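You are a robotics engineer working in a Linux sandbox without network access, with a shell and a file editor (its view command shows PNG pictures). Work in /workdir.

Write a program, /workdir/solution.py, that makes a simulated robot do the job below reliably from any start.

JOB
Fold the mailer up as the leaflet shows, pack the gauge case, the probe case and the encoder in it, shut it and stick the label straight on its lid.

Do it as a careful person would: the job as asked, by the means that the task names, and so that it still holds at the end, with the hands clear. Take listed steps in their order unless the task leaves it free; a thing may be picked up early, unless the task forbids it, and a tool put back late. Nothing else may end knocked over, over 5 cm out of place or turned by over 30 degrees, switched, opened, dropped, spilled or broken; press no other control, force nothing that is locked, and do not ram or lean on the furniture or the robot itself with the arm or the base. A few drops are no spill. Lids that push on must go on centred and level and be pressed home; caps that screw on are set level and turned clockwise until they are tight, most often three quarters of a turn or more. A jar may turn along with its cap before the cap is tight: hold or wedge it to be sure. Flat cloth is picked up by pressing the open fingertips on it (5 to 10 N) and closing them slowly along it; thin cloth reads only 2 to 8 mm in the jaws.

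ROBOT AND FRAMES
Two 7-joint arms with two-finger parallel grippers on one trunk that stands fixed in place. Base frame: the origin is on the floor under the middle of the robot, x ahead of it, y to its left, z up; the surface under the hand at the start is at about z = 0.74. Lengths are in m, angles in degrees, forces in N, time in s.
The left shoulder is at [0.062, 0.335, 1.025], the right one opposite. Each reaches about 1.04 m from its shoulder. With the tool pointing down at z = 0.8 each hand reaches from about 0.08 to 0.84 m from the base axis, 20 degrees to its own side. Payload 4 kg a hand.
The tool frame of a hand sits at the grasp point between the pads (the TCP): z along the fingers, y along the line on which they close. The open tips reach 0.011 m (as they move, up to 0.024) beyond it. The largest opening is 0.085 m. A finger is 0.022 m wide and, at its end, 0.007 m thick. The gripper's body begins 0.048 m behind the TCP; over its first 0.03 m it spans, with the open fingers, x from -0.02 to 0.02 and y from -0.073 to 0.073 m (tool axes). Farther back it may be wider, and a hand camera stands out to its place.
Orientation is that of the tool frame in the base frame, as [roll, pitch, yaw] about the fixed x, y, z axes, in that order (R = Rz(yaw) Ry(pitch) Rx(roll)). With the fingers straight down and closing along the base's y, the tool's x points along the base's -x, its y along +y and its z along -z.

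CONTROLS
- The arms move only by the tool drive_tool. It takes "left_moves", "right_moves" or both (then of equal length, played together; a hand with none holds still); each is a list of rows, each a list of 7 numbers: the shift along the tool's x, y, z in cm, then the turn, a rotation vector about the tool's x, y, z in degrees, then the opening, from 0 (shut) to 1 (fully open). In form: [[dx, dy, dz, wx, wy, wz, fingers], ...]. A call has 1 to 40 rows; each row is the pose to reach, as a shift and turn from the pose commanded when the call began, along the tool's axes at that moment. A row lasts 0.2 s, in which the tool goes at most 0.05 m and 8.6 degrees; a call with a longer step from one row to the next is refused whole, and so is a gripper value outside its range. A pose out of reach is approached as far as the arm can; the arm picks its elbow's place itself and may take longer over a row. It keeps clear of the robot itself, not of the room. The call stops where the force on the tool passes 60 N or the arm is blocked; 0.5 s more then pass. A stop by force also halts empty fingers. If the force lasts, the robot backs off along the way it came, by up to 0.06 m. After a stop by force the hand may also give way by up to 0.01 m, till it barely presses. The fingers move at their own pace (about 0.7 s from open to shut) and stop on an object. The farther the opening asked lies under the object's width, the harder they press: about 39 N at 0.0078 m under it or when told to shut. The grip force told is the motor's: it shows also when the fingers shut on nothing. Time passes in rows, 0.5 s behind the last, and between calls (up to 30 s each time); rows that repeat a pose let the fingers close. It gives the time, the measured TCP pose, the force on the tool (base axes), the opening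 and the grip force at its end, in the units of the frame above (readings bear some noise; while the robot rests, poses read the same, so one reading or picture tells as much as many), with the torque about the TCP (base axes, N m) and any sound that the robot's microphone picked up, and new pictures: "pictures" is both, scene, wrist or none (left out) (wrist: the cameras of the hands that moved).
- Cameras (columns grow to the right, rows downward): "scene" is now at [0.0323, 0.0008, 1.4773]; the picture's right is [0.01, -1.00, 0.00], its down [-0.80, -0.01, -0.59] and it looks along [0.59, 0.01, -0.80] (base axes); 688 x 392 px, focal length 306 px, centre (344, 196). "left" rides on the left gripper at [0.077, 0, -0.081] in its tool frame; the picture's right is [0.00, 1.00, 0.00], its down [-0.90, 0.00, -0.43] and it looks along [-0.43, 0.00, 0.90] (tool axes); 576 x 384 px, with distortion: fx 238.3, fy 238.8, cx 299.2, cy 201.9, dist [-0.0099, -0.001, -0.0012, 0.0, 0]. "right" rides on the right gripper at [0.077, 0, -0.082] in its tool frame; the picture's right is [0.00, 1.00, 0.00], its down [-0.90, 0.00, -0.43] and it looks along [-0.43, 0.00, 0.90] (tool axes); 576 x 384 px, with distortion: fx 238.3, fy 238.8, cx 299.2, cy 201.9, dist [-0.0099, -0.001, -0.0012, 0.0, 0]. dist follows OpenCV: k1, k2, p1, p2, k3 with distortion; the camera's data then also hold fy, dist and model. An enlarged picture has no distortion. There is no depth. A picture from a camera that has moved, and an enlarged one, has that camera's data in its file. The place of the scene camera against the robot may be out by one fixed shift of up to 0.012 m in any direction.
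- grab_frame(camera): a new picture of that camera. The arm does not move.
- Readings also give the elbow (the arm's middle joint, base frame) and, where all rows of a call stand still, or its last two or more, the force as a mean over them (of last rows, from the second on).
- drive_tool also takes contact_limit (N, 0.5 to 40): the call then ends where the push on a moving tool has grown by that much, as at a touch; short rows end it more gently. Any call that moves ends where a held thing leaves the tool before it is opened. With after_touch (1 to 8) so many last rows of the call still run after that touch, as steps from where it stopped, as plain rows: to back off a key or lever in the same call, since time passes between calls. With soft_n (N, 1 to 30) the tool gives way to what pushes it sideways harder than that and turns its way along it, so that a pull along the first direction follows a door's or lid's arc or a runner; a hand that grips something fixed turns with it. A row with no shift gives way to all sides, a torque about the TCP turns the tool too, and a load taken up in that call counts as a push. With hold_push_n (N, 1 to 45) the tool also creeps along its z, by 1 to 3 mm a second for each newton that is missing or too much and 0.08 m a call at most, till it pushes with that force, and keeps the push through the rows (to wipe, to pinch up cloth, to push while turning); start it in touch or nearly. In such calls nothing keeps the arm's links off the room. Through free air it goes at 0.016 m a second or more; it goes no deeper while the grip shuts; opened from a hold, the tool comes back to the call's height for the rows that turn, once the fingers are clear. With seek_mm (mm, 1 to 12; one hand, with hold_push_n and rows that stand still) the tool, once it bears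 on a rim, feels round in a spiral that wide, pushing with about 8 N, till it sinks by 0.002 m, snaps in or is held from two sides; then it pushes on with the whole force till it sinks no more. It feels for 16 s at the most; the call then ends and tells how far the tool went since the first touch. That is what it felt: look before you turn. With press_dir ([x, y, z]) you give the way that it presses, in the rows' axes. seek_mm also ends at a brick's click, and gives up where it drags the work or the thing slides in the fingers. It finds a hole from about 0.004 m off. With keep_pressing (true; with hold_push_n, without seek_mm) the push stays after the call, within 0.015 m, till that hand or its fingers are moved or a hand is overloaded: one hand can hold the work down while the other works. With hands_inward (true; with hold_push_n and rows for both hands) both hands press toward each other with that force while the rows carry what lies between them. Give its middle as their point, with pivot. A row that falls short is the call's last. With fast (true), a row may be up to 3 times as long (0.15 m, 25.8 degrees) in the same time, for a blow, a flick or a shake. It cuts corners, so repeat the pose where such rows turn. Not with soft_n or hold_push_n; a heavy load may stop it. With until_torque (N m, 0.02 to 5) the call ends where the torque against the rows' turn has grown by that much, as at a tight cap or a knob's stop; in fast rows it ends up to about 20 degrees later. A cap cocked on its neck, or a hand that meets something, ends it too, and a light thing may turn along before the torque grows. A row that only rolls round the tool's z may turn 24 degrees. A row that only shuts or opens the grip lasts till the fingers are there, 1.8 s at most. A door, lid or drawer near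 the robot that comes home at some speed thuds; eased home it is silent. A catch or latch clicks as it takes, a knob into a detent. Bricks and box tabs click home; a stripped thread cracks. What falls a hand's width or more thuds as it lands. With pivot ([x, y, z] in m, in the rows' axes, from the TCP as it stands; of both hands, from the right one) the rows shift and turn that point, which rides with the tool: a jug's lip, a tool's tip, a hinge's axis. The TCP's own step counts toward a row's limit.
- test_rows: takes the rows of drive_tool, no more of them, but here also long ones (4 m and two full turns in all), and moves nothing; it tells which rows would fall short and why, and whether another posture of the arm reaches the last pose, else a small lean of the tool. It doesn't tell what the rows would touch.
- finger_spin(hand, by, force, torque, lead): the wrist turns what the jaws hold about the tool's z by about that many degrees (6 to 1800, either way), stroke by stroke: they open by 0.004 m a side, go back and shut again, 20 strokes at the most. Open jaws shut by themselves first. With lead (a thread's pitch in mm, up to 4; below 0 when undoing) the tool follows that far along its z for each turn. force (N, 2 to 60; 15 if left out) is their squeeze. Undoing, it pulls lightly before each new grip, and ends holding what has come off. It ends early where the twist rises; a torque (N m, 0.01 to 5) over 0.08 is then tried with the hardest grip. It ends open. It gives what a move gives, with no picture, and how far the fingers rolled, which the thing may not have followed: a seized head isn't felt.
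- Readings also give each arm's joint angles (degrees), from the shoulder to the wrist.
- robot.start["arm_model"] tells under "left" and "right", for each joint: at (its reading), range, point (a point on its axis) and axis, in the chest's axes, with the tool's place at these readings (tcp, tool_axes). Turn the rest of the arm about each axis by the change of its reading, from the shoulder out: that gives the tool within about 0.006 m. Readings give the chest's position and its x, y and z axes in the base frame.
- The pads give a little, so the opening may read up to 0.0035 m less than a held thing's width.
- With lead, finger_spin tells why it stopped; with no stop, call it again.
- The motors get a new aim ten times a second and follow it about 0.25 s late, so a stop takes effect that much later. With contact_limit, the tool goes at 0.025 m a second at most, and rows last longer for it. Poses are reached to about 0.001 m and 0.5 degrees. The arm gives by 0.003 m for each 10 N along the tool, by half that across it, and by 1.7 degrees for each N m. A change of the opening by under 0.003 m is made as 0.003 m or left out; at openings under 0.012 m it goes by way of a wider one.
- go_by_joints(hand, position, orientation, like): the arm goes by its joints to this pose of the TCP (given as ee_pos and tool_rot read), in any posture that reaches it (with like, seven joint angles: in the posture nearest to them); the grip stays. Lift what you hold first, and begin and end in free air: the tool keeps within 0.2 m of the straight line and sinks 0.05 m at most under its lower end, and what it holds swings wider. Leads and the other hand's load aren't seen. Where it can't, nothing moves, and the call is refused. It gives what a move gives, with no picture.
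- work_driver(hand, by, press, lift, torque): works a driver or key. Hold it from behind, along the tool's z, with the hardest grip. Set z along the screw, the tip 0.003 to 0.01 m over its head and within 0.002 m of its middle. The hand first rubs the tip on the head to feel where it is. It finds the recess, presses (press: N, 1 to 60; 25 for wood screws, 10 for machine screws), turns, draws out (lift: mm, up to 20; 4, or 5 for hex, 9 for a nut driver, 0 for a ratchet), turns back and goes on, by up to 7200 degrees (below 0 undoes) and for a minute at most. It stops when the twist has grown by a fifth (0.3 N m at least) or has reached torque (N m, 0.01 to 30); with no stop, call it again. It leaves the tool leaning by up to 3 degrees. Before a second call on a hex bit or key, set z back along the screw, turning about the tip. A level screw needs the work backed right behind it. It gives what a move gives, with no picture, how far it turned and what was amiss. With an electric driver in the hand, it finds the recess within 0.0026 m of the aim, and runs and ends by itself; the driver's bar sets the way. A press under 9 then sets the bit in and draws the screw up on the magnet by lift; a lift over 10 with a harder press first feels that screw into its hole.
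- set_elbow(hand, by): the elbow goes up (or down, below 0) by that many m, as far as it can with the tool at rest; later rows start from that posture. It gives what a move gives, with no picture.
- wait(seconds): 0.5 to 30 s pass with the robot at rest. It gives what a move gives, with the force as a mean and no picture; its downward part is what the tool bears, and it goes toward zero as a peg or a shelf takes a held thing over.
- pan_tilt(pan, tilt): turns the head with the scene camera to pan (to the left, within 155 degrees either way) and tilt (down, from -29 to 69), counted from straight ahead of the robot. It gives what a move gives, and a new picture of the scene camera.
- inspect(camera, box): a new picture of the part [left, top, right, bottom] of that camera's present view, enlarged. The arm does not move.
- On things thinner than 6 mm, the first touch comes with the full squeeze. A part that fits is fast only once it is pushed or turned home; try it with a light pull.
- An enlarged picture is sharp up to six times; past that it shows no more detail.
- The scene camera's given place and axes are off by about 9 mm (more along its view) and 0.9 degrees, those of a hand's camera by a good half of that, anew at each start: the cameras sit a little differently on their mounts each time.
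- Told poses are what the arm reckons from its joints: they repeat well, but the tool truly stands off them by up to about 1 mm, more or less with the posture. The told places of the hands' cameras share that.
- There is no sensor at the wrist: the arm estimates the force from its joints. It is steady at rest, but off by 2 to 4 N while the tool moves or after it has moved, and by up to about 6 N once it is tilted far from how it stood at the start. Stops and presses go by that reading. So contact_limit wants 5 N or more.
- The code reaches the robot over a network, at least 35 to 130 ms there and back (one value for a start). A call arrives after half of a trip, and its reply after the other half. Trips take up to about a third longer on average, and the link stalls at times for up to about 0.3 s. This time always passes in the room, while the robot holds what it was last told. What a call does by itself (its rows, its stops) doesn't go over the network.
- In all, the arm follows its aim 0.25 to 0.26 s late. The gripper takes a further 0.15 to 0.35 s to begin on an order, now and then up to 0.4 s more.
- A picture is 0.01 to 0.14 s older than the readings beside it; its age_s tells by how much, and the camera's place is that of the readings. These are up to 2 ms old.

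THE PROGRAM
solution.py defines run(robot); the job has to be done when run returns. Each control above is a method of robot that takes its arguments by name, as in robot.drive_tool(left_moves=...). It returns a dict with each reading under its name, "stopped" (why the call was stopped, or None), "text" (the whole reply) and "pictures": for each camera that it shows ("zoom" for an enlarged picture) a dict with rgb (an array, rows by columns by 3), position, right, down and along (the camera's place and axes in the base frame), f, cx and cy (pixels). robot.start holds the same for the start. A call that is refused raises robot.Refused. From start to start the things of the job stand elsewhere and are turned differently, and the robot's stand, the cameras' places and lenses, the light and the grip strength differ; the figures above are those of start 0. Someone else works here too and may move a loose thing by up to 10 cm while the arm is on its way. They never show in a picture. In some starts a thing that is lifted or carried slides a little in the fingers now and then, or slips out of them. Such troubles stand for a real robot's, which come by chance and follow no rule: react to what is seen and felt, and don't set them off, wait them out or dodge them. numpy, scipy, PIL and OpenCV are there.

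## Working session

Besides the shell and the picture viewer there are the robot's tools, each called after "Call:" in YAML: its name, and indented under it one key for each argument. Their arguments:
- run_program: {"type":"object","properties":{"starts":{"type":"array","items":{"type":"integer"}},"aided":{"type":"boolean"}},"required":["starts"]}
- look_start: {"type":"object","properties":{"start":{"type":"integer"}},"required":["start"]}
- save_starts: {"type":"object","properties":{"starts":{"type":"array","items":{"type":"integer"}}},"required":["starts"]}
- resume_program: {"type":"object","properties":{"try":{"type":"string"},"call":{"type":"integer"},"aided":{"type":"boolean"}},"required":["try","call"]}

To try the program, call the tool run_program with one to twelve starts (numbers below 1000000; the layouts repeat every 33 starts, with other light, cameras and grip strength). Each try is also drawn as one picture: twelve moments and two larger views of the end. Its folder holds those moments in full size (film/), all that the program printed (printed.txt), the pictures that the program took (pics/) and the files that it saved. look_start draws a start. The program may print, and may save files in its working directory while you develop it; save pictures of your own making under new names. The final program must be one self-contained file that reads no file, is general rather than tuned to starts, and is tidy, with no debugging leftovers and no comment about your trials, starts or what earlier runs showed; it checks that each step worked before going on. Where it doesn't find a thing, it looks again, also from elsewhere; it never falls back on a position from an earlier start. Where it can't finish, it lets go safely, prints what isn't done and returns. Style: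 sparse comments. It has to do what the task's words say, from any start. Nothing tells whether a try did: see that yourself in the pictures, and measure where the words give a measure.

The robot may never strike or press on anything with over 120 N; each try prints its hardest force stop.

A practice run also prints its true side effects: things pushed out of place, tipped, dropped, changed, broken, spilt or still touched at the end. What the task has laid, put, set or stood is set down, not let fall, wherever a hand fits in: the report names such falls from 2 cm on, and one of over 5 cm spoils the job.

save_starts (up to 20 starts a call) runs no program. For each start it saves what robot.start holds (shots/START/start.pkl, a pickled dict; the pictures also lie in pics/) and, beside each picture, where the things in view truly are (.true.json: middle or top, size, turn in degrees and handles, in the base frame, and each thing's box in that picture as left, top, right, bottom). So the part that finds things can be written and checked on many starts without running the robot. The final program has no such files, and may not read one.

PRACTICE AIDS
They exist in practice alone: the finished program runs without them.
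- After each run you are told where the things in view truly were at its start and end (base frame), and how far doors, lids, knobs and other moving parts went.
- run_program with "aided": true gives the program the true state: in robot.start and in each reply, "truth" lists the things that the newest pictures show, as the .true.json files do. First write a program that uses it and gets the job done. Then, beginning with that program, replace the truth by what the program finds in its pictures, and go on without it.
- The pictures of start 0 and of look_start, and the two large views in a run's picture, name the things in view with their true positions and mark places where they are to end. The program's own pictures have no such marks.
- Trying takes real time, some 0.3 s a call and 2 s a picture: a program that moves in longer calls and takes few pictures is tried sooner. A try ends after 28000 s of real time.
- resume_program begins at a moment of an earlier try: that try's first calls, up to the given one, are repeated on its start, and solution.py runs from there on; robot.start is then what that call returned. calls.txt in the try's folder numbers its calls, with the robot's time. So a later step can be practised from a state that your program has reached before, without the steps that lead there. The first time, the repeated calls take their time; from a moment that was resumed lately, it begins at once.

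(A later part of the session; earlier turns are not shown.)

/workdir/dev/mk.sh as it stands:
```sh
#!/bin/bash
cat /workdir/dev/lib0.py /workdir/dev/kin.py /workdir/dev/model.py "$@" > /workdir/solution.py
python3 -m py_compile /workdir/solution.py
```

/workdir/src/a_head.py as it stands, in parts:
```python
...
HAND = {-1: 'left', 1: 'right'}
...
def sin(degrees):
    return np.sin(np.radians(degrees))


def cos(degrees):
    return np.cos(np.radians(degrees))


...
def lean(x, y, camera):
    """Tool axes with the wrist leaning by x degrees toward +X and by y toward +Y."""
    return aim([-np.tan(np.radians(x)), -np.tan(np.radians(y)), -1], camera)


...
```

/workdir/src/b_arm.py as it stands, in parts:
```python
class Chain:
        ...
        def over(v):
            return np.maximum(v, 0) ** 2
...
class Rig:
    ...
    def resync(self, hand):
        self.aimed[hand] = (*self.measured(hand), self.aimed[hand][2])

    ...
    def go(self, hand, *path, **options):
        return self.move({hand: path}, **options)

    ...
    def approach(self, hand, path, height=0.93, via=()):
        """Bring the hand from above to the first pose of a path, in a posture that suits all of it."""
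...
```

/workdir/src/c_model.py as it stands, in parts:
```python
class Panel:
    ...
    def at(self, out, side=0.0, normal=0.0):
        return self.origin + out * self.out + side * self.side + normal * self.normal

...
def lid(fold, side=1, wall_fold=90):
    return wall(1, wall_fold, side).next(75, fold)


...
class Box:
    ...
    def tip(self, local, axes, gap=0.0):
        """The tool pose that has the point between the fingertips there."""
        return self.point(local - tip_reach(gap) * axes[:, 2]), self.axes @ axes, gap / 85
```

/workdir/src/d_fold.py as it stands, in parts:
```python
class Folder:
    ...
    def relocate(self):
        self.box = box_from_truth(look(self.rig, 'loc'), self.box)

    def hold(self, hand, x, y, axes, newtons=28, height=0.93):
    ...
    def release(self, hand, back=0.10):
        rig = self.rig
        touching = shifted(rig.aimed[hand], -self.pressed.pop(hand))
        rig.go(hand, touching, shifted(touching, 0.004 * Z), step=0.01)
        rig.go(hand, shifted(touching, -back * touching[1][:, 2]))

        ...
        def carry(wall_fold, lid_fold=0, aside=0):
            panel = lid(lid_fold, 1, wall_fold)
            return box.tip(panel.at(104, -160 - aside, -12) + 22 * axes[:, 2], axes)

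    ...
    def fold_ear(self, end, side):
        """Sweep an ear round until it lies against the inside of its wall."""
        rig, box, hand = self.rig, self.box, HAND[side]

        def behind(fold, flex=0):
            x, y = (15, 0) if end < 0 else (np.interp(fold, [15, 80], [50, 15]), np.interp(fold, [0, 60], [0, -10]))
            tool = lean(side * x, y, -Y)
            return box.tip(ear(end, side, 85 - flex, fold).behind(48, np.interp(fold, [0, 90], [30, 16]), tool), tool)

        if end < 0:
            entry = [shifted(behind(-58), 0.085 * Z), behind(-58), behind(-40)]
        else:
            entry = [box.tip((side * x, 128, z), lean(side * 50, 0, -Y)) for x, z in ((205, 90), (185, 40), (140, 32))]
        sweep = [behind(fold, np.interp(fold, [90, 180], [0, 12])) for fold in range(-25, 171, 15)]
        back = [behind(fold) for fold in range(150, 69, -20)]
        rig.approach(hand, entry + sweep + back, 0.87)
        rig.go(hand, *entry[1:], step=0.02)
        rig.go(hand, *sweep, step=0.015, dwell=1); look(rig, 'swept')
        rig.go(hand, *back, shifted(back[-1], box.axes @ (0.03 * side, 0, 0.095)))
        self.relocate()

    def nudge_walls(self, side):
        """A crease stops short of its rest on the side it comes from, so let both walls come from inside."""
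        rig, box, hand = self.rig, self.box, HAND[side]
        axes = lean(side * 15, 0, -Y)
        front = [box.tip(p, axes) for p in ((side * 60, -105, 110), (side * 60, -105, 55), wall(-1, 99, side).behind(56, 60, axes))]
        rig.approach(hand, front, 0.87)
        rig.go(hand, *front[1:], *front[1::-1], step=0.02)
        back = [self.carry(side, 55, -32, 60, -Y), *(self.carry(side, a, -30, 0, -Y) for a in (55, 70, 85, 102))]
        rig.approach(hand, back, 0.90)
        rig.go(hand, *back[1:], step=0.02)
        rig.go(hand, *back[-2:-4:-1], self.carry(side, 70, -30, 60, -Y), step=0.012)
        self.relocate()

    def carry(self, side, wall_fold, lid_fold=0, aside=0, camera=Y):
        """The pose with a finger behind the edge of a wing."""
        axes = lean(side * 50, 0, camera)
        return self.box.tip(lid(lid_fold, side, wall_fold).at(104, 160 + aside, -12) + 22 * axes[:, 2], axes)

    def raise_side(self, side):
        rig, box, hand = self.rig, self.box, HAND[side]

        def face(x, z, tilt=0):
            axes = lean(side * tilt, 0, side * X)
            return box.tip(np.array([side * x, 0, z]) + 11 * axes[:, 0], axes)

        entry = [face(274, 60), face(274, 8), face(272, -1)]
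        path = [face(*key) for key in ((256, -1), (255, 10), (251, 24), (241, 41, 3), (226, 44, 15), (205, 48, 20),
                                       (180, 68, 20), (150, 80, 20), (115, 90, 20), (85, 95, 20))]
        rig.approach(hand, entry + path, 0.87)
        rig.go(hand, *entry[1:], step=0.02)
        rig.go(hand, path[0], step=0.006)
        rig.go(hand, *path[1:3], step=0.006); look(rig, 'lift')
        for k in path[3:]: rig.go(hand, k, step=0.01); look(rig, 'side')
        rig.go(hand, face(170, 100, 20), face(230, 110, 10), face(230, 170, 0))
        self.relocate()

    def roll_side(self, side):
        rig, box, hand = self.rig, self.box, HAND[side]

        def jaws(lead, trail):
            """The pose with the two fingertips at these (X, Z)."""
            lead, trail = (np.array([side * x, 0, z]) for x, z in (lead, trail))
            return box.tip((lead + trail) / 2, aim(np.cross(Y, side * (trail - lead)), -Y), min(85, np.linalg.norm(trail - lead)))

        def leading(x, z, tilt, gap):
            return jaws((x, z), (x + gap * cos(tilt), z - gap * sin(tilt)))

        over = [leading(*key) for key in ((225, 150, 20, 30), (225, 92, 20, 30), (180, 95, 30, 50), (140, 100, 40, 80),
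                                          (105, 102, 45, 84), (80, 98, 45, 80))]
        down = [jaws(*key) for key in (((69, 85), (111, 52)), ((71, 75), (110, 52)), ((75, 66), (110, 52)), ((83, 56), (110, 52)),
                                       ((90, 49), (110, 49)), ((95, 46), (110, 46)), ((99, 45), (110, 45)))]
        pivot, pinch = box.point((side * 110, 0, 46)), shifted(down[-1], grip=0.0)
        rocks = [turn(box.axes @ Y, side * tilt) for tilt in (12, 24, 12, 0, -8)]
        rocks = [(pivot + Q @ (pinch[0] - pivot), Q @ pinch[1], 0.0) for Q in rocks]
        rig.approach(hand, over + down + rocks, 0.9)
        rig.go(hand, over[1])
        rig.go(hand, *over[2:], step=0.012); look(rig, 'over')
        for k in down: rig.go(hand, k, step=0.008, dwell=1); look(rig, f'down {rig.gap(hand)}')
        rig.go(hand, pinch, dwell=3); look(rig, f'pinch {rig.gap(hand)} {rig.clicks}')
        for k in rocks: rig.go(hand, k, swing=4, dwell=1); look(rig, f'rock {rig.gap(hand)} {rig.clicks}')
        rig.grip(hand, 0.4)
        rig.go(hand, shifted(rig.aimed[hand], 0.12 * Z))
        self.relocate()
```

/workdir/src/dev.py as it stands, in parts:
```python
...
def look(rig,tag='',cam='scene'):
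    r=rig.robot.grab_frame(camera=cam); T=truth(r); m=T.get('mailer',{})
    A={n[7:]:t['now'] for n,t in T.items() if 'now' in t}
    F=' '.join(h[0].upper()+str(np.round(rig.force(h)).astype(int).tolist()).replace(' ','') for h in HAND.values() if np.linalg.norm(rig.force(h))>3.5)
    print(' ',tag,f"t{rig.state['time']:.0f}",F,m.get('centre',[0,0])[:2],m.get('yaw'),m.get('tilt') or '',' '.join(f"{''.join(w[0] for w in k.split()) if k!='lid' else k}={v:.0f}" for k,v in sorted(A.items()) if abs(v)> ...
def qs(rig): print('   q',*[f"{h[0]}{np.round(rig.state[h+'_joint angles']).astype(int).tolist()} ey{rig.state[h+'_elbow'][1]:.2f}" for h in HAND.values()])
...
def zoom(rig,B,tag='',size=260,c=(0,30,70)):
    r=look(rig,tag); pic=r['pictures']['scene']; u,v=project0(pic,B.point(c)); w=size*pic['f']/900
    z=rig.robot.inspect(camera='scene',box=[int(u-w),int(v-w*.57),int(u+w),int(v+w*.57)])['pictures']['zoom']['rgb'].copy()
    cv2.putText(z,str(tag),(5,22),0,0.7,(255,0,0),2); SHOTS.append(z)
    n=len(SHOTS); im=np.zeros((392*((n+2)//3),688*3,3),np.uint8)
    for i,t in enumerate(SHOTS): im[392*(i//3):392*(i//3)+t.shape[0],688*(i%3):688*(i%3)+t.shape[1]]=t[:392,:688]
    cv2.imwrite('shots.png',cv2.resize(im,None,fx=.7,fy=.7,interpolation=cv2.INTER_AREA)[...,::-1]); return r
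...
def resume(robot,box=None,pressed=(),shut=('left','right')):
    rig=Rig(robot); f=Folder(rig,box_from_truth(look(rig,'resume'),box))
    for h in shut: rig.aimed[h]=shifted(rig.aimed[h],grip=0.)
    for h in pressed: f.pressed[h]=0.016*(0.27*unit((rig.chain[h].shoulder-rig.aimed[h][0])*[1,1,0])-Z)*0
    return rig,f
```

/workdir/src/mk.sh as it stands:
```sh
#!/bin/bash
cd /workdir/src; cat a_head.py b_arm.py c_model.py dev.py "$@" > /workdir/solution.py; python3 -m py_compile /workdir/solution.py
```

Call:
resume_program:
  try: "028_start9"
  call: 105
  aided: true

```text
start 9: the program ran to its end; ended at 248 s after 21 calls; force stops 0; side effects: pk mailer is still touched; picture: runs/029_start9/film.png
truly, at the start (base frame, m): mailer middle [0.535, 0.012, 0.741], turned -88.0 degrees; gauge case middle [0.569, 0.414, 0.748], turned -107.0 degrees; mailer inside top [0.539, 0.012, 0.743], turned -88.0 degrees; probe case middle [0.703, 0.259, 0.748], turned -161.0 degrees; encoder middle [0.857, 0.192, 0.748], turned 159.0 degrees; label middle [0.756, -0.344, 0.815], turned -51.0 degrees; mailer right front ear middle [0.438, -0.128, 0.741], turned to -0.0 degrees (shut 90.0, open 0.0); mailer left front ear middle [0.427, 0.142, 0.741], turned to -0.0 degrees (shut 90.0, open 0.0); mailer right wall top middle [0.543, -0.175, 0.741], turned to 0.0 degrees (shut 90.0, open 0.0); mailer right outer wall middle [0.541, -0.134, 0.741], turned to -0.0 degrees (shut 90.0, open 0.0); mailer right inner wall middle [0.545, -0.215, 0.741], turned to 0.0 degrees (shut 90.0, open 0.0); mailer left wall top middle [0.527, 0.198, 0.741], turned to 0.0 degrees (shut 90.0, open 0.0); mailer left inner wall middle [0.525, 0.239, 0.741],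 turned to 0.0 degrees (shut 90.0, open 0.0); mailer left outer wall middle [0.529, 0.157, 0.741], turned to -0.0 degrees (shut 90.0, open 0.0); mailer front wall middle [0.431, 0.007, 0.741], turned to 0.0 degrees (shut 90.0, open 0.0); mailer right back ear middle [0.643, -0.119, 0.741], turned to 0.0 degrees (shut 90.0, open 0.0)
truly, at the end (base frame, m): mailer middle [0.532, 0.011, 0.741], turned -89.0 degrees; gauge case middle [0.569, 0.414, 0.748], turned -107.0 degrees; mailer inside top [0.536, 0.011, 0.743], turned -89.0 degrees; probe case middle [0.703, 0.259, 0.748], turned -161.0 degrees; encoder middle [0.857, 0.192, 0.748], turned 159.0 degrees; label middle [0.756, -0.344, 0.815], turned -51.0 degrees; mailer left back ear middle [0.568, 0.117, 0.779], turned to 89.1 degrees (shut 90.0, open 0.0); mailer left front ear middle [0.494, 0.116, 0.778], turned to 89.3 degrees (shut 90.0, open 0.0); mailer back wall middle [0.6, 0.012, 0.779], turned to 87.0 degrees (shut 90.0, open 0.0); mailer front wall middle [0.465, 0.01, 0.779], turned to 90.2 degrees (shut 90.0, open 0.0); mailer left outer wall middle [0.53, 0.157, 0.742], turned to 0.2 degrees (shut 90.0, open 0.0); mailer right lid wing middle [0.597, -0.111, 0.882], turned to 20.1 degrees (shut 90.0, open 0.0); mailer lid middle [0.605, 0.012, 0.881], turned to 0.4 degrees (shut 90.0, open 0.0); mailer left wall top middle [0.529, 0.198, 0.742], turned to -0.1 degrees (shut 90.0, open 0.0); mailer right front ear middle [0.497, -0.095, 0.778], turned to 88.7 degrees (shut 90.0, open 0.0); mailer right back ear middle [0.571, -0.095, 0.779], turned to 85.8 degrees (shut 90.0, open 0.0)
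truly, parts that move: mailer right front ear turns from 90 (shut) to 0 (open) degrees: -0 at the start, -0 to 88.7 on the way, 88.7 at the end; mailer left front ear turns from 90 (shut) to 0 (open) degrees: -0 at the start, -0 to 89.4 on the way, 89.3 at the end; mailer right wall top turns from 90 (shut) to 0 (open) degrees: 0 at the start, -0.2 to 0 on the way, -0.2 at the end; mailer right outer wall turns from 90 (shut) to 0 (open) degrees: -0 at the start, -0 to 0.2 on the way, 0.2 at the end; mailer right inner wall turns from 90 (shut) to 0 (open) degrees: 0 at the start, -0.2 to 0 on the way, -0.2 at the end; mailer left wall top turns from 90 (shut) to 0 (open) degrees: 0 at the start, -0.1 to 0 on the way, -0.1 at the end; mailer left inner wall turns from 90 (shut) to 0 (open) degrees: 0 at the start, -0.1 to 0 on the way, -0.1 at the end; mailer left outer wall turns from 90 (shut) to 0 (open) degrees: -0 at the start, -0 to 0.2 on the way, 0.2 at the end
  resume t218 L[-3,1,29] [0.532, 0.011] -89.0  bw=64 fw=90 lbe=89 lfe=89 lid=-30 rbe=86 rfe=89
   > r direct 0.1 
  5 t225 L[-3,1,30] [0.532, 0.011] -89.0  bw=92 fw=90 lbe=89 lfe=89 lid=-2 rbe=86 rfe=89 rlw=10
     rest t229 L[-3,1,29] [0.532, 0.011] -89.0  bw=80 fw=90 lbe=89 lfe=89 lid=-18 rbe=86 rfe=89
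  15 t231 L[-3,2,30] [0.532, 0.011] -89.0  bw=89 fw=90 lbe=89 lfe=89 lid=10 rbe=86 rfe=89 rlw=14
     rest t234 L[-2,1,30] [0.532, 0.011] -89.0  bw=85 fw=90 lbe=89 lfe=89 lid=-4 rbe=86 rfe=89
  25 t237 L[-3,2,29] [0.532, 0.011] -89.0  bw=89 fw=90 lbe=89 lfe=89 lid=13 rbe=86 rfe=89 rlw=30
     rest t241 L[-2,1,29] [0.532, 0.011] -89.0  bw=86 fw=90 lbe=89 lfe=89 rbe=86 rfe=89 rlw=12
  35 t244 L[-3,2,30] [0.532, 0.011] -89.0  bw=89 fw=90 lbe=89 lfe=89 lid=13 rbe=86 rfe=89 rlw=45
     rest t248 L[-2,1,29] [0.532, 0.011] -89.0  bw=87 fw=90 lbe=89 lfe=89 rbe=86 rfe=89 rlw=20
   t248 L[-2,1,29] [0.532, 0.011] -89.0  bw=87 fw=90 lbe=89 lfe=89 rbe=86 rfe=89 rlw=20
```

```bash
cd /workdir/src; python3 - <<'EOF'
s=open('d_fold.py').read()
s=s.replace("np.interp(fold, [0, 90], [30, 16])","np.interp(fold, [0, 90], [30, 13])").replace("np.interp(fold, [90, 180], [0, 12])) for fold in range(-25, 171, 15)","np.interp(fold, [90, 170], [0, 4])) for fold in range(-25, 171, 15)")
a=s.index("        back = [self.carry(side, 55"); b=s.index("    def carry(self")
s=s[:a]+'''        axes = lean(side * 45, -5, -Y)

        def behind(wall_fold, lid_fold, aside=0):
            return box.tip(lid(lid_fold, side, wall_fold).at(152, 97 + aside, -12) + 22 * axes[:, 2], axes)

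        back = [behind(60, -32, 90), behind(60, -32), behind(75, -30), behind(90, -25), behind(90, -5), behind(90, 14)]
        rig.approach(hand, back, 0.90)
        rig.go(hand, *back[1:], step=0.02); look(rig,'lid pushed')
        rig.go(hand, behind(90, 0), behind(82, -8), behind(82, -8, 110), step=0.012)
        self.relocate()

'''+s[s.index("    def raise_side"):]
a=s.index("    def raise_side"); b=s.index("    def roll_side")
s=s[:a]+'''    def raise_side(self, side):
        rig, box, hand = self.rig, self.box, HAND[side]

        def face(x, z, tilt=0):
            """The pose with the inner side of the fingertips at (X, Z)."""
            axes = lean(side * tilt, 0, side * X)
            return box.tip(np.array([side * x, 0, z]) + 11 * axes[:, 0], axes)

        entry = [face(272, 60), face(272, 8), face(271, -1)]
        arc = [face(190 + 65 * cos(a), 65 * sin(a) - 1 - 0.4 * max(0, a - 35)) for a in (0, 5, 10, 20, 30, 40, 50, 60)]
        arc += [face(200, 50)]
        lift = [face(*key) for key in ((262, 45), (258, 16, 20), (240, 20, 20), (228, 42, 20), (210, 64, 20), (185, 85, 20),
                                       (155, 100, 20), (120, 108, 20), (90, 108, 20))]
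        rig.approach(hand, entry + arc + lift, 0.87)
        rig.go(hand, *entry[1:], step=0.02)
        rig.go(hand, arc[0], step=0.006)
        rig.go(hand, *arc[1:], step=0.008); look(rig, 'pried')
        rig.go(hand, *lift[:2]); look(rig, 'low')
        for k in lift[2:]: rig.go(hand, k, step=0.012); look(rig, 'side')
        rig.go(hand, face(170, 105, 20), face(230, 110, 10), face(230, 170, 0))
        self.relocate()

'''+s[b:]
open('d_fold.py','w').write(s)
EOF
cat > t1.py <<'EOF'
def run(robot):
    rig,f=resume(robot,pressed=['right'])
    f.release('right',.15); rig.resync('right'); f.hold('left',-35,0,lean(-15,-8,-Y),height=.9)
    f.fold_ear(-1,1); f.fold_ear(1,1); f.nudge_walls(1); zoom(rig,f.box,'ears'); qs(rig)
    f.raise_side(1); zoom(rig,f.box,'side'); f.roll_side(1); zoom(rig,f.box,'rolled')
EOF
./mk.sh d_fold.py t1.py; sed -n 73,82p ../runs/027_start9/calls.txt | tr '\n' ';'
```

```text
73 157.5 s grab_frame;74 159.6 s drive_tool;75 162.1 s drive_tool;76 166.7 s drive_tool;77 166.8 s grab_frame;78 169.3 s drive_tool;79 169.4 s grab_frame;80 169.5 s grab_frame;81 169.6 s inspect;82 170.6 s drive_tool;
```

Call:
resume_program:
  try: "027_start9"
  call: 80
  aided: true

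```text
start 9: the program ran to its end; ended at 314 s after 97 calls; force stops 0; side effects: pk mailer is still touched; pk mailer left back ear is still touched; picture: runs/030_start9/film.png
truly, at the start (base frame, m): mailer middle [0.535, 0.012, 0.741], turned -88.0 degrees; gauge case middle [0.569, 0.414, 0.748], turned -107.0 degrees; mailer inside top [0.539, 0.012, 0.743], turned -88.0 degrees; probe case middle [0.703, 0.259, 0.748], turned -161.0 degrees; encoder middle [0.857, 0.192, 0.748], turned 159.0 degrees; label middle [0.756, -0.344, 0.815], turned -51.0 degrees; mailer right front ear middle [0.438, -0.128, 0.741], turned to -0.0 degrees (shut 90.0, open 0.0); mailer left front ear middle [0.427, 0.142, 0.741], turned to -0.0 degrees (shut 90.0, open 0.0); mailer right wall top middle [0.543, -0.175, 0.741], turned to 0.0 degrees (shut 90.0, open 0.0); mailer right outer wall middle [0.541, -0.134, 0.741], turned to -0.0 degrees (shut 90.0, open 0.0); mailer right inner wall middle [0.545, -0.215, 0.741], turned to 0.0 degrees (shut 90.0, open 0.0); mailer left wall top middle [0.527, 0.198, 0.741], turned to 0.0 degrees (shut 90.0, open 0.0); mailer left inner wall middle [0.525, 0.239, 0.741], turned to 0.0 degrees (shut 90.0, open 0.0); mailer left outer wall middle [0.529, 0.157, 0.741], turned to -0.0 degrees (shut 90.0, open 0.0); mailer front wall middle [0.431, 0.007, 0.741], turned to 0.0 degrees (shut 90.0, open 0.0); mailer right back ear middle [0.643, -0.119, 0.741], turned to 0.0 degrees (shut 90.0, open 0.0)
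truly, at the end (base frame, m): mailer middle [0.527, 0.014, 0.741], turned -87.0 degrees; gauge case middle [0.569, 0.414, 0.748], turned -107.0 degrees; mailer inside top [0.531, 0.014, 0.743], turned -87.0 degrees; probe case middle [0.703, 0.259, 0.748], turned -161.0 degrees; label middle [0.756, -0.344, 0.815], turned -51.0 degrees; mailer left back ear middle [0.563, 0.124, 0.782], turned to 84.5 degrees (shut 90.0, open 0.0); mailer back wall middle [0.599, 0.018, 0.779], turned to 81.9 degrees (shut 90.0, open 0.0); mailer left front ear middle [0.484, 0.123, 0.778], turned to 77.9 degrees (shut 90.0, open 0.0); mailer front wall middle [0.461, 0.01, 0.779], turned to 90.1 degrees (shut 90.0, open 0.0); mailer right lid wing middle [0.617, -0.107, 0.881], turned to 0.1 degrees (shut 90.0, open 0.0); mailer left outer wall middle [0.519, 0.16, 0.742], turned to 0.1 degrees (shut 90.0, open 0.0); mailer right inner wall middle [0.534, -0.108, 0.822], turned to 73.9 degrees (shut 90.0, open 0.0); mailer right wall top middle [0.536, -0.142, 0.804], turned to 30.4 degrees (shut 90.0, open 0.0); mailer lid middle [0.61, 0.018, 0.881], turned to 3.3 degrees (shut 90.0, open 0.0); mailer tuck flap middle [0.618, 0.019, 0.979], turned to 0.0 degrees (shut 90.0, open 0.0); mailer left wall top middle [0.517, 0.2, 0.742], turned to -0.0 degrees (shut 90.0, open 0.0)
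truly, parts that move: mailer right front ear turns from 90 (shut) to 0 (open) degrees: -0 at the start, -38.7 to 172 on the way, 89.6 at the end; mailer left front ear turns from 90 (shut) to 0 (open) degrees: -0 at the start, -0 to 89.5 on the way, 77.9 at the end; mailer right wall top turns from 90 (shut) to 0 (open) degrees: 0 at the start, -0.2 to 58.9 on the way, 30.4 at the end; mailer right outer wall turns from 90 (shut) to 0 (open) degrees: -0 at the start, -0 to 90.4 on the way, 89.3 at the end; mailer right inner wall turns from 90 (shut) to 0 (open) degrees: 0 at the start, -0.2 to 130.6 on the way, 73.9 at the end; mailer left wall top turns from 90 (shut) to 0 (open) degrees: 0 at the start, -0.2 to 0 on the way, -0 at the end; mailer left inner wall turns from 90 (shut) to 0 (open) degrees: 0 at the start, -0.2 to 0 on the way, -0.1 at the end; mailer left outer wall turns from 90 (shut) to 0 (open) degrees: -0 at the start, -0 to 0.4 on the way, 0.1 at the end
.527, 0.015] -87.0  bw=81 fw=90 lbe=86 lfe=78 rbe=84 rfe=89 riw=53 row=23 rwt=10
  side t263 L[0,4,27] [0.527, 0.015] -87.0  bw=81 fw=90 lbe=86 lfe=78 rbe=84 rfe=89 riw=60 row=36 rwt=12
  side t264 L[0,4,27] [0.527, 0.015] -87.0  bw=81 fw=90 lbe=86 lfe=78 rbe=84 rfe=89 riw=64 row=54 rwt=12
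  side t265 L[0,5,27] [0.527, 0.015] -87.0  bw=81 fw=90 lbe=86 lfe=78 rbe=85 rfe=89 riw=65 row=70 rwt=12
  loc t268 L[0,4,27] [0.527, 0.015] -87.0  bw=81 fw=90 lbe=86 lfe=78 lid=4 rbe=85 rfe=89 riw=34
  side t268 L[0,4,27] [0.527, 0.015] -87.0  bw=81 fw=90 lbe=86 lfe=78 lid=4 rbe=85 rfe=89 riw=34
   > r by joints 0.1 0.1 
  over t290 L[0,4,27] [0.527, 0.015] -87.0  bw=81 fw=90 lbe=86 lfe=78 rbe=89 rfe=90 riw=55 row=89 rwt=8
  down 54.0 t291 L[0,4,27] R[-1,-4,2] [0.527, 0.015] -87.0  bw=81 fw=90 lbe=86 lfe=78 rbe=90 rfe=90 riw=74 row=90 rwt=12
  down 45.199999999999996 t293 L[0,4,27] [0.527, 0.015] -87.0  bw=81 fw=90 lbe=86 lfe=78 rbe=89 rfe=90 riw=92 row=89 rwt=11
  down 37.3 t294 L[0,4,27] [0.527, 0.015] -87.0  bw=81 fw=90 lbe=86 lfe=78 rbe=90 rfe=90 riw=108 row=89 rwt=10
  down 25.9 t296 L[0,4,27] [0.527, 0.015] -87.0  bw=81 fw=90 lbe=86 lfe=78 rbe=90 rfe=90 riw=131 row=90 rwt=9
  down 22.3 t297 L[0,4,27] R[0,0,7] [0.527, 0.015] -87.0  bw=81 fw=90 lbe=86 lfe=78 rbe=90 rfe=90 riw=129 row=90 rwt=20
  down 18.700000000000003 t298 L[0,4,26] R[-1,2,8] [0.527, 0.015] -87.0  bw=81 fw=90 lbe=86 lfe=78 rbe=90 rfe=90 riw=127 row=90 rwt=31
  down 14.0 t300 L[0,4,27] R[0,3,7] [0.527, 0.015] -87.0  bw=82 fw=90 lbe=86 lfe=78 rbe=90 rfe=90 riw=124 row=90 rwt=46
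  pinch 9.2 0 t302 L[-1,4,27] [0.527, 0.015] -87.0  bw=82 fw=90 lbe=85 lfe=78 rbe=90 rfe=90 riw=124 row=90 rwt=56
  rock 13.700000000000001 0 t303 L[-1,4,26] R[1,4,1] [0.527, 0.015] -87.0  bw=82 fw=90 lbe=85 lfe=78 rbe=90 rfe=90 riw=124 row=90 rwt=48
  rock 19.3 0 t305 L[-1,2,26] R[-2,8,3] [0.527, 0.014] -87.0  bw=82 fw=90 lbe=85 lfe=78 rbe=90 rfe=90 riw=126 row=90 rwt=33
  rock 13.100000000000001 0 t307 L[0,2,25] R[-1,1,4] [0.527, 0.014] -87.0  bw=82 fw=90 lbe=85 lfe=78 rbe=90 rfe=90 riw=123 row=90 rwt=48
  rock 8.8 0 t308 L[0,2,25] R[0,-3,7] [0.527, 0.014] -87.0  bw=82 fw=90 lbe=85 lfe=78 rbe=90 rfe=90 riw=122 row=90 rwt=57
  rock 11.5 0 t310 L[-1,3,26] R[0,-8,10] [0.527, 0.014] -87.0  bw=83 fw=90 lbe=85 lfe=78 rbe=90 rfe=90 riw=121 row=90 rwt=59
  loc t314 L[0,2,26] [0.527, 0.014] -87.0  bw=82 fw=90 lbe=84 lfe=78 lid=3 riw=74 rwt=30
  rolled t314 L[0,2,26] [0.527, 0.014] -87.0  bw=82 fw=90 lbe=84 lfe=78 lid=3 riw=74 rwt=30
```

```bash
cd /workdir; head -26 runs/030_start9/printed.txt | cut -c1-150
```

```text
  resume t170 R[0,-3,26] [0.533, 0.014] -89.0  bw=82 fw=82 lbe=89 lfe=89 lid=-29 rbe=-38 rfe=-39
   > l by joints 0.0 0.2 
  loc t181 L[-1,2,29] [0.525, 0.011] -88.0  bw=82 fw=91 lbe=88 lfe=81 lid=-30 rbe=-37 rfe=-38
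   > r direct 0.0 
  swept t189 L[0,4,27] [0.527, 0.013] -87.0  bw=82 fw=79 lbe=87 lfe=78 lid=-30 rbe=-34 rfe=172
  loc t192 L[0,3,27] [0.527, 0.013] -87.0  bw=82 fw=79 lbe=87 lfe=78 rfe=89
   > r by joints 0.2 0.2 
  swept t212 L[0,3,27] [0.527, 0.013] -87.0  bw=68 fw=79 lbe=86 lfe=78 lid=-30 rbe=164 rfe=89
  loc t214 L[0,3,27] [0.527, 0.012] -87.0  bw=68 fw=79 lbe=86 lfe=78 rbe=84 rfe=89
   > r direct 0.0 
   > r direct 0.1 
  lid pushed t227 L[-1,3,27] [0.527, 0.012] -87.0  bw=82 fw=90 lbe=86 lfe=78 lid=28 rfe=89
  loc t232 L[0,3,27] [0.527, 0.012] -87.0  bw=82 fw=90 lbe=86 lfe=78 lid=4 rbe=84 rfe=89
  ears t232 L[0,3,27] [0.527, 0.012] -87.0  bw=82 fw=90 lbe=86 lfe=78 lid=4 rbe=84 rfe=89
   q l[28, 44, 6, 102, 142, -23, 7] ey0.20 r[-9, 49, -4, 64, 137, -76, 22] ey-0.39
   > r by joints 0.0 0.0 
  pried t255 L[0,5,27] [0.527, 0.015] -87.0  bw=81 fw=90 lbe=86 lfe=78 rbe=84 rfe=89 riw=58 row=10 rwt=11
  low t257 L[0,5,27] [0.527, 0.015] -87.0  bw=81 fw=90 lbe=86 lfe=78 lid=4 rfe=89 riw=27
  side t258 L[0,4,27] [0.527, 0.015] -87.0  bw=81 fw=90 lbe=86 lfe=78 lid=4 rfe=89 riw=31 rwt=2
  side t259 L[0,4,26] [0.527, 0.015] -87.0  bw=81 fw=90 lbe=86 lfe=78 lid=4 rfe=89 riw=37 row=7 rwt=4
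  side t260 L[0,5,27] [0.527, 0.015] -87.0  bw=81 fw=90 lbe=86 lfe=78 lid=4 rbe=84 rfe=89 riw=45 row=12 rwt=7
  side t262 L[0,4,26] [0.527, 0.015] -87.0  bw=81 fw=90 lbe=86 lfe=78 rbe=84 rfe=89 riw=53 row=23 rwt=10
  side t263 L[0,4,27] [0.527, 0.015] -87.0  bw=81 fw=90 lbe=86 lfe=78 rbe=84 rfe=89 riw=60 row=36 rwt=12
  side t264 L[0,4,27] [0.527, 0.015] -87.0  bw=81 fw=90 lbe=86 lfe=78 rbe=84 rfe=89 riw=64 row=54 rwt=12
  side t265 L[0,5,27] [0.527, 0.015] -87.0  bw=81 fw=90 lbe=86 lfe=78 rbe=85 rfe=89 riw=65 row=70 rwt=12
  loc t268 L[0,4,27] [0.527, 0.015] -87.0  bw=81 fw=90 lbe=86 lfe=78 lid=4 rbe=85 rfe=89 riw=34
```

View /workdir/runs/030_start9/shots.png

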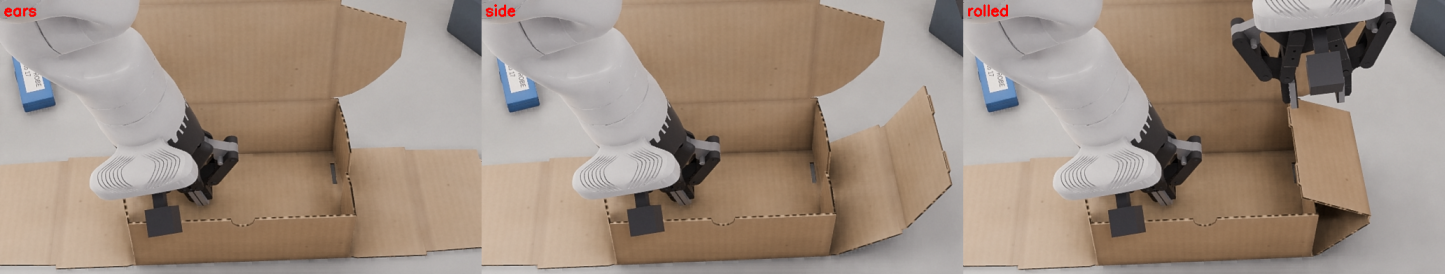

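```bash
cd /workdir; for r in 017 018; do grep -v stage runs/${r}_start9/printed.txt | sed 's/\[0\.5[0-9]*, 0\.0[0-9]*, 0\.741\]//; s/lfe=-3[0-9]//' | cut -c1-125 | tail -20; echo; done
```

```text
     -88.0  fw=87  rfe=90 riw=9 rwt=9
   [ -3.  -13.5   5.6]  -88.0  fw=87  rfe=90 riw=21 rwt=14
   [-0.1 -2.5  0.4]  -88.0  fw=87  rfe=90 riw=24 row=12 rwt=14
   [-2.  -4.4  2. ]  -88.0  fw=87  rfe=90 riw=36 row=10 rwt=20
   [-0.2 -5.2  1.5]  -88.0  fw=87  rfe=90 riw=40 row=24 rwt=29
   [ 0.1 -5.2  1.1]  -88.0  fw=87  rfe=90 riw=40 row=38 rwt=48
   [-1.  -2.8  2.5]  -88.0  fw=87  rfe=90 riw=37 row=61 rwt=52
   [-1.3 -2.3  0.4]  -88.0  fw=87  rfe=90 riw=31 row=82 rwt=45
     -88.0  fw=87  rfe=90 riw=19 rwt=25
     -88.0  fw=87  rfe=90 riw=26 row=88 rwt=38
   ([-1.4, -2.2, 0.6], 0.0536, None)  -88.0  fw=87  rfe=90 riw=33 row=90 rwt=49
   ([-1.1, -1.0, 2.1], 0.0461, None)  -88.0  fw=87  rfe=90 riw=38 row=90 rwt=61
   ([-1.8, 0.5, 2.9], 0.038, None)  -88.0  fw=87  rfe=90 riw=37 row=90 rwt=76
   ([-1.3, 0.2, 3.1], 0.0275, None)  -88.0  fw=87  rfe=90 riw=37 row=90 rwt=99
   ([-0.2, 0.9, 4.9], 0.0203, None)  -88.0  fw=87  rfe=90 riw=56 row=90 rwt=99
   ([0.3, 2.1, 5.9], 0.018, None)  -88.0  fw=87  rfe=90 riw=64 row=89 rwt=98
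   ([-1.3, 2.8, 6.5], 0.0173, None)  -88.0  fw=87  rfe=90 riw=70 row=89 rwt=94
None [-0.3  1.9  8. ] 0.0173
   pinch  -88.0  fw=87  rfe=90 riw=71 row=89 rwt=93
   done  -88.0  fw=87  rfe=89 riw=39 row=50 rwt=56

   ([-1.6, 2.3, 5.7], 0.0124, None, [104.2, -0.9, 49.5])  -88.0  fw=87  rfe=90 riw=101 row=90 rwt=73
   ([0.2, 3.9, 8.3], 0.0137, None, [103.7, -0.7, 50.2])  -88.0  fw=87  rfe=90 riw=106 row=90 rwt=66
   ([-0.1, 5.6, 5.4], 0.016, None, [102.5, -0.8, 51.3])  -88.0  fw=87  rfe=90 riw=112 row=89 rwt=54
   ([0.6, 7.2, 7.3], 0.0184, None, [101.8, -0.7, 52.5])  -88.0  fw=87  rfe=90 riw=122 row=90 rwt=38
   ([0.8, 2.5, 8.2], 0.0137, None, [103.9, -0.8, 51.3])  -88.0  fw=87  rfe=90 riw=114 row=90 rwt=58
   ([-0.7, -2.8, 9.2], 0.0095, None, [105.6, -0.7, 49.9])  -88.0  fw=87  rfe=90 riw=109 row=90 rwt=71
   ([-2.7, -6.6, 12.1], 0.0121, None, [106.5, -0.7, 49.4])  -88.0  fw=87  rfe=90 riw=101 row=90 rwt=80
   done  -88.0  fw=87  rfe=90 riw=102 row=90 rwt=78
```

```bash
cd /workdir/src
python3 - <<'EOF'
s=open('d_fold.py').read()
a=s.index("        lift = [face("); b=s.index("        rig.approach(hand, entry + arc")
s=s[:a]+'''        lift = [face(*key) for key in ((262, 45), (258, 16, 20), (243, 17, 20), (236, 33, 20), (220, 64, 20), (199, 88, 20),
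                                       (169, 110, 20), (139, 121, 20), (107, 124, 20), (78, 120, 20))]
'''+s[b:]
s=s.replace("rig.go(hand, face(170, 105, 20), face(230, 110, 10), face(230, 170, 0))","rig.go(hand, face(140, 125, 20), face(215, 115, 20), face(225, 160, 15))")
s=s.replace("for k in lift[2:]: rig.go(hand, k, step=0.012); look(rig, 'side')","rig.go(hand, *lift[2:], step=0.012); look(rig, 'side')")
a=s.index("        over = [leading("); b=s.index("        pivot, pinch")
s=s[:a]+'''        over = [leading(*key) for key in ((205, 150, 42, 30), (205, 68, 42, 30), (172, 68, 42, 30), (152, 83, 42, 35),
                                          (128, 91, 42, 45), (104, 92, 42, 55), (92, 87, 45, 48), (85, 79, 45, 38))]
        down = [jaws(*key) for key in (((74, 88), (112, 53)), ((69, 85), (111, 52)), ((71, 75), (110, 52)), ((75, 66), (110, 52)),
                                       ((83, 56), (110, 52)), ((90, 49), (110, 49)), ((95, 46), (110, 46)), ((99, 45), (110, 45)))]
'''+s[b:]
s=s.replace("rig.go(hand, *over[2:], step=0.012); look(rig, 'over')","rig.go(hand, *over[2:-2], step=0.012); look(rig, 'over')\n        for k in over[-2:]: rig.go(hand, k, step=0.008, dwell=1); look(rig, 'over')")
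open('d_fold.py','w').write(s)
s=open('dev.py').read()
s=s.replace("if abs(v)>1.5))","if abs(v)>1.5 and not (k.endswith('ear') and 83<v<92.5)))")
open('dev.py','w').write(s)
EOF
sed -i "s/lean(-15,-8,-Y)/lean(-15,-4,-X)/; s/'left',-35,0/'left',-35,-2/" t1.py
./mk.sh d_fold.py t1.py
```

```text
(no output)
```

Call:
resume_program:
  try: "027_start9"
  call: 80
  aided: true

```text
start 9: the program ran to its end; ended at 310 s after 89 calls; force stops 7, the hardest at 70 N; side effects: pk mailer is still touched; picture: runs/031_start9/film.png
truly, at the start (base frame, m): mailer middle [0.535, 0.012, 0.741], turned -88.0 degrees; gauge case middle [0.569, 0.414, 0.748], turned -107.0 degrees; mailer inside top [0.539, 0.012, 0.743], turned -88.0 degrees; probe case middle [0.703, 0.259, 0.748], turned -161.0 degrees; encoder middle [0.857, 0.192, 0.748], turned 159.0 degrees; label middle [0.756, -0.344, 0.815], turned -51.0 degrees; mailer right front ear middle [0.438, -0.128, 0.741], turned to -0.0 degrees (shut 90.0, open 0.0); mailer left front ear middle [0.427, 0.142, 0.741], turned to -0.0 degrees (shut 90.0, open 0.0); mailer right wall top middle [0.543, -0.175, 0.741], turned to 0.0 degrees (shut 90.0, open 0.0); mailer right outer wall middle [0.541, -0.134, 0.741], turned to -0.0 degrees (shut 90.0, open 0.0); mailer right inner wall middle [0.545, -0.215, 0.741], turned to 0.0 degrees (shut 90.0, open 0.0); mailer left wall top middle [0.527, 0.198, 0.741], turned to 0.0 degrees (shut 90.0, open 0.0); mailer left inner wall middle [0.525, 0.239, 0.741], turned to 0.0 degrees (shut 90.0, open 0.0); mailer left outer wall middle [0.529, 0.157, 0.741], turned to -0.0 degrees (shut 90.0, open 0.0); mailer front wall middle [0.431, 0.007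, 0.741], turned to 0.0 degrees (shut 90.0, open 0.0); mailer right back ear middle [0.643, -0.119, 0.741], turned to 0.0 degrees (shut 90.0, open 0.0)
truly, at the end (base frame, m): mailer middle [0.542, 0.03, 0.741], turned -89.0 degrees; gauge case middle [0.569, 0.414, 0.748], turned -107.0 degrees; mailer inside top [0.546, 0.03, 0.743], turned -89.0 degrees; probe case middle [0.703, 0.259, 0.748], turned -161.0 degrees; label middle [0.756, -0.344, 0.815], turned -51.0 degrees; mailer front wall middle [0.472, 0.029, 0.779], turned to 84.8 degrees (shut 90.0, open 0.0); mailer left front ear middle [0.501, 0.135, 0.78], turned to 88.8 degrees (shut 90.0, open 0.0); mailer back wall middle [0.613, 0.031, 0.779], turned to 83.1 degrees (shut 90.0, open 0.0); mailer left back ear middle [0.582, 0.136, 0.781], turned to 88.6 degrees (shut 90.0, open 0.0); mailer right inner wall middle [0.545, -0.136, 0.841], turned to -36.2 degrees (shut 90.0, open 0.0); mailer right lid wing middle [0.629, -0.095, 0.881], turned to 0.1 degrees (shut 90.0, open 0.0); mailer left outer wall middle [0.54, 0.176, 0.742], turned to 0.2 degrees (shut 90.0, open 0.0); mailer right wall top middle [0.544, -0.126, 0.802], turned to 60.0 degrees (shut 90.0, open 0.0); mailer right front ear middle [0.504, -0.076, 0.78], turned to 88.9 degrees (shut 90.0, open 0.0); mailer right back ear middle [0.585, -0.077, 0.781], turned to 85.4 degrees (shut 90.0, open 0.0); mailer lid middle [0.627, 0.031, 0.88], turned to -1.5 degrees (shut 90.0, open 0.0)
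truly, parts that move: mailer right front ear turns from 90 (shut) to 0 (open) degrees: -0 at the start, -38.6 to 170.2 on the way, 88.9 at the end; mailer left front ear turns from 90 (shut) to 0 (open) degrees: -0 at the start, -0 to 89.4 on the way, 88.8 at the end; mailer right wall top turns from 90 (shut) to 0 (open) degrees: 0 at the start, -17.1 to 119 on the way, 60 at the end; mailer right outer wall turns from 90 (shut) to 0 (open) degrees: -0 at the start, -0 to 91.1 on the way, 64 at the end; mailer right inner wall turns from 90 (shut) to 0 (open) degrees: 0 at the start, -89.7 to 58.4 on the way, -36.2 at the end; mailer left wall top turns from 90 (shut) to 0 (open) degrees: 0 at the start, -0.1 to 0 on the way, -0.1 at the end; mailer left inner wall turns from 90 (shut) to 0 (open) degrees: 0 at the start, -0.1 to 0 on the way, -0.1 at the end; mailer left outer wall turns from 90 (shut) to 0 (open) degrees: -0 at the start, -0 to 0.5 on the way, 0.2 at the end
t=15
  down 38.3 t290 L[1,3,25] R[-4,-3,43] [0.534, 0.019] -89.0  bw=84 fw=90 rbe=93 rfe=100 riw=-11 row=90 rwt=12
  down 32.0 t292 L[1,3,25] R[-6,-5,44] [0.534, 0.019] -89.0  bw=84 fw=90 row=90 rwt=11
   > r None [2.0, 6.0, 31.0]
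  down 30.4 t293 L[1,3,25] R[-6,-2,48] [0.534, 0.019] -89.0  bw=84 fw=89 rfe=93 riw=3 row=90 rwt=14
   > r stopped in row 3 (right hand): the force on the tool passed its limit at 70 N (the readings are from after the stop); the commanded pose is now the measured one [3.0, 8.0, 37.0]
  down 18.4 t294 R[-2,-2,5] [0.535, 0.022] -89.0  bw=84 fw=89 riw=3 row=90 rwt=7
   > r stopped in row 6 (right hand): the force on the tool passed its limit at 67 N (the readings are from after the stop); the commanded pose is now the measured one [5.0, 9.0, 39.0]
  down 12.8 t296 R[-3,-2,7] [0.536, 0.023] -89.0  bw=84 fw=89 riw=-2 row=90 rwt=4
   > r stopped in row 4 (right hand): the force on the tool passed its limit at 66 N (the readings are from after the stop); the commanded pose is now the measured one [6.0, 7.0, 38.0]
  pinch 3.2 0 t297 R[-3,-2,7] [0.536, 0.025] -89.0  bw=84 fw=89 riw=-14 row=90 rwt=12
   > r stopped in row 4 (right hand): the force on the tool passed its limit at 60 N (the readings are from after the stop); the commanded pose is now the measured one [7.0, 9.0, 36.0]
  rock 3.2 0 t299 L[0,0,5] R[-2,-3,6] [0.537, 0.026] -88.0  bw=84 fw=89 riw=-47 row=90 rwt=32
   > r stopped in row 4 (right hand): the force on the tool passed its limit at 61 N (the readings are from after the stop); the commanded pose is now the measured one [7.0, 9.0, 35.0]
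  rock 3.2 0 t300 R[-2,-2,7] [0.537, 0.026] -88.0  bw=84 fw=89 riw=-58 row=90 rwt=31
   > r stopped in row 5 (right hand): the force on the tool passed its limit at 61 N (the readings are from after the stop); the commanded pose is now the measured one [8.0, 4.0, 35.0]
  rock 3.2 0 t302 R[-3,-2,8] [0.537, 0.026] -88.0  bw=84 fw=89 riw=-62 row=85 rwt=52
   > r stopped in row 5 (right hand): the force on the tool passed its limit at 61 N (the readings are from after the stop); the commanded pose is now the measured one [9.0, -5.0, 33.0]
  rock 3.2 0 t304 R[-2,-1,9] [0.539, 0.027] -88.0  bw=84 fw=88 riw=-63 row=76 rwt=77
   > r None [10.0, -10.0, 27.0]
  rock 3.2 0 t305 R[1,-17,56] [0.541, 0.028] -89.0  bw=83 fw=86 riw=-90 row=70 rwt=119
   > r None [-10.0, 11.0, -31.0]
  loc t310  [0.542, 0.03] -89.0  bw=83 fw=85 riw=-36 rwt=60
  rolled t310  [0.542, 0.03] -89.0  bw=83 fw=85 riw=-36 rwt=60
```

```bash
cd /workdir; head -26 runs/031_start9/printed.txt | cut -c1-130
```

```text
  resume t170 R[0,-3,26] [0.533, 0.014] -89.0  bw=82 fw=82 lid=-29 rbe=-38 rfe=-39
   > l direct 0.0 
  loc t180 L[-3,0,27] [0.53, 0.011] -90.0  bw=82 fw=82 lid=-29 rbe=-38 rfe=-38
   > r direct 0.0 
  swept t188 L[-3,0,27] [0.53, 0.011] -90.0  bw=82 fw=82 lid=-29 rbe=-38 rfe=170
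  loc t190 L[-3,0,27] [0.53, 0.011] -90.0  bw=82 fw=82
   > r by joints 0.2 0.2 
  swept t210 L[-2,0,27] [0.53, 0.011] -90.0  bw=68 fw=82 lid=-30 rbe=165
  loc t214 L[-3,0,27] [0.53, 0.011] -90.0  bw=68 fw=82
   > r direct 0.0 
   > r direct 0.1 
  lid pushed t227 L[-1,0,26] [0.531, 0.011] -89.0  bw=92 fw=90 lid=13
  loc t231 L[0,0,26] [0.531, 0.011] -89.0  bw=86 fw=90
  ears t231 L[0,0,26] [0.531, 0.011] -89.0  bw=86 fw=90
   q l[23, 45, 0, 99, 154, -27, 89] ey0.22 r[-11, 47, -6, 68, 137, -73, 23] ey-0.40
   > r by joints 0.0 0.0 
  pried t252 L[0,4,26] [0.532, 0.016] -89.0  bw=86 fw=90 riw=58 row=9 rwt=11
  low t254 L[0,4,27] [0.532, 0.016] -89.0  bw=86 fw=90 riw=27
  side t259 L[0,4,26] [0.532, 0.016] -89.0  bw=85 fw=90 riw=58 row=72 rwt=12
  loc t262 L[0,4,27] [0.532, 0.016] -89.0  bw=85 fw=90 riw=30
  side t262 L[0,4,27] [0.532, 0.016] -89.0  bw=85 fw=90 riw=30
   > r by joints 0.4 0.9 
  over t283 L[1,3,26] R[-8,-15,16] [0.532, 0.016] -89.0  bw=85 fw=90 riw=30 row=56 rwt=-4
  over t285 L[1,3,25] R[-10,-17,37] [0.533, 0.016] -89.0  bw=85 fw=90 riw=19 row=73 rwt=-17
  over t286 L[1,3,25] R[-8,-22,26] [0.534, 0.019] -89.0  bw=84 fw=90 rbe=100 rfe=122 riw=-42 row=91
  down 52.400000000000006 t287 L[1,3,25] R[-6,-18,32] [0.534, 0.019] -89.0  bw=84 fw=90 rbe=100 rfe=124 riw=-40 row=91 rwt=11
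```

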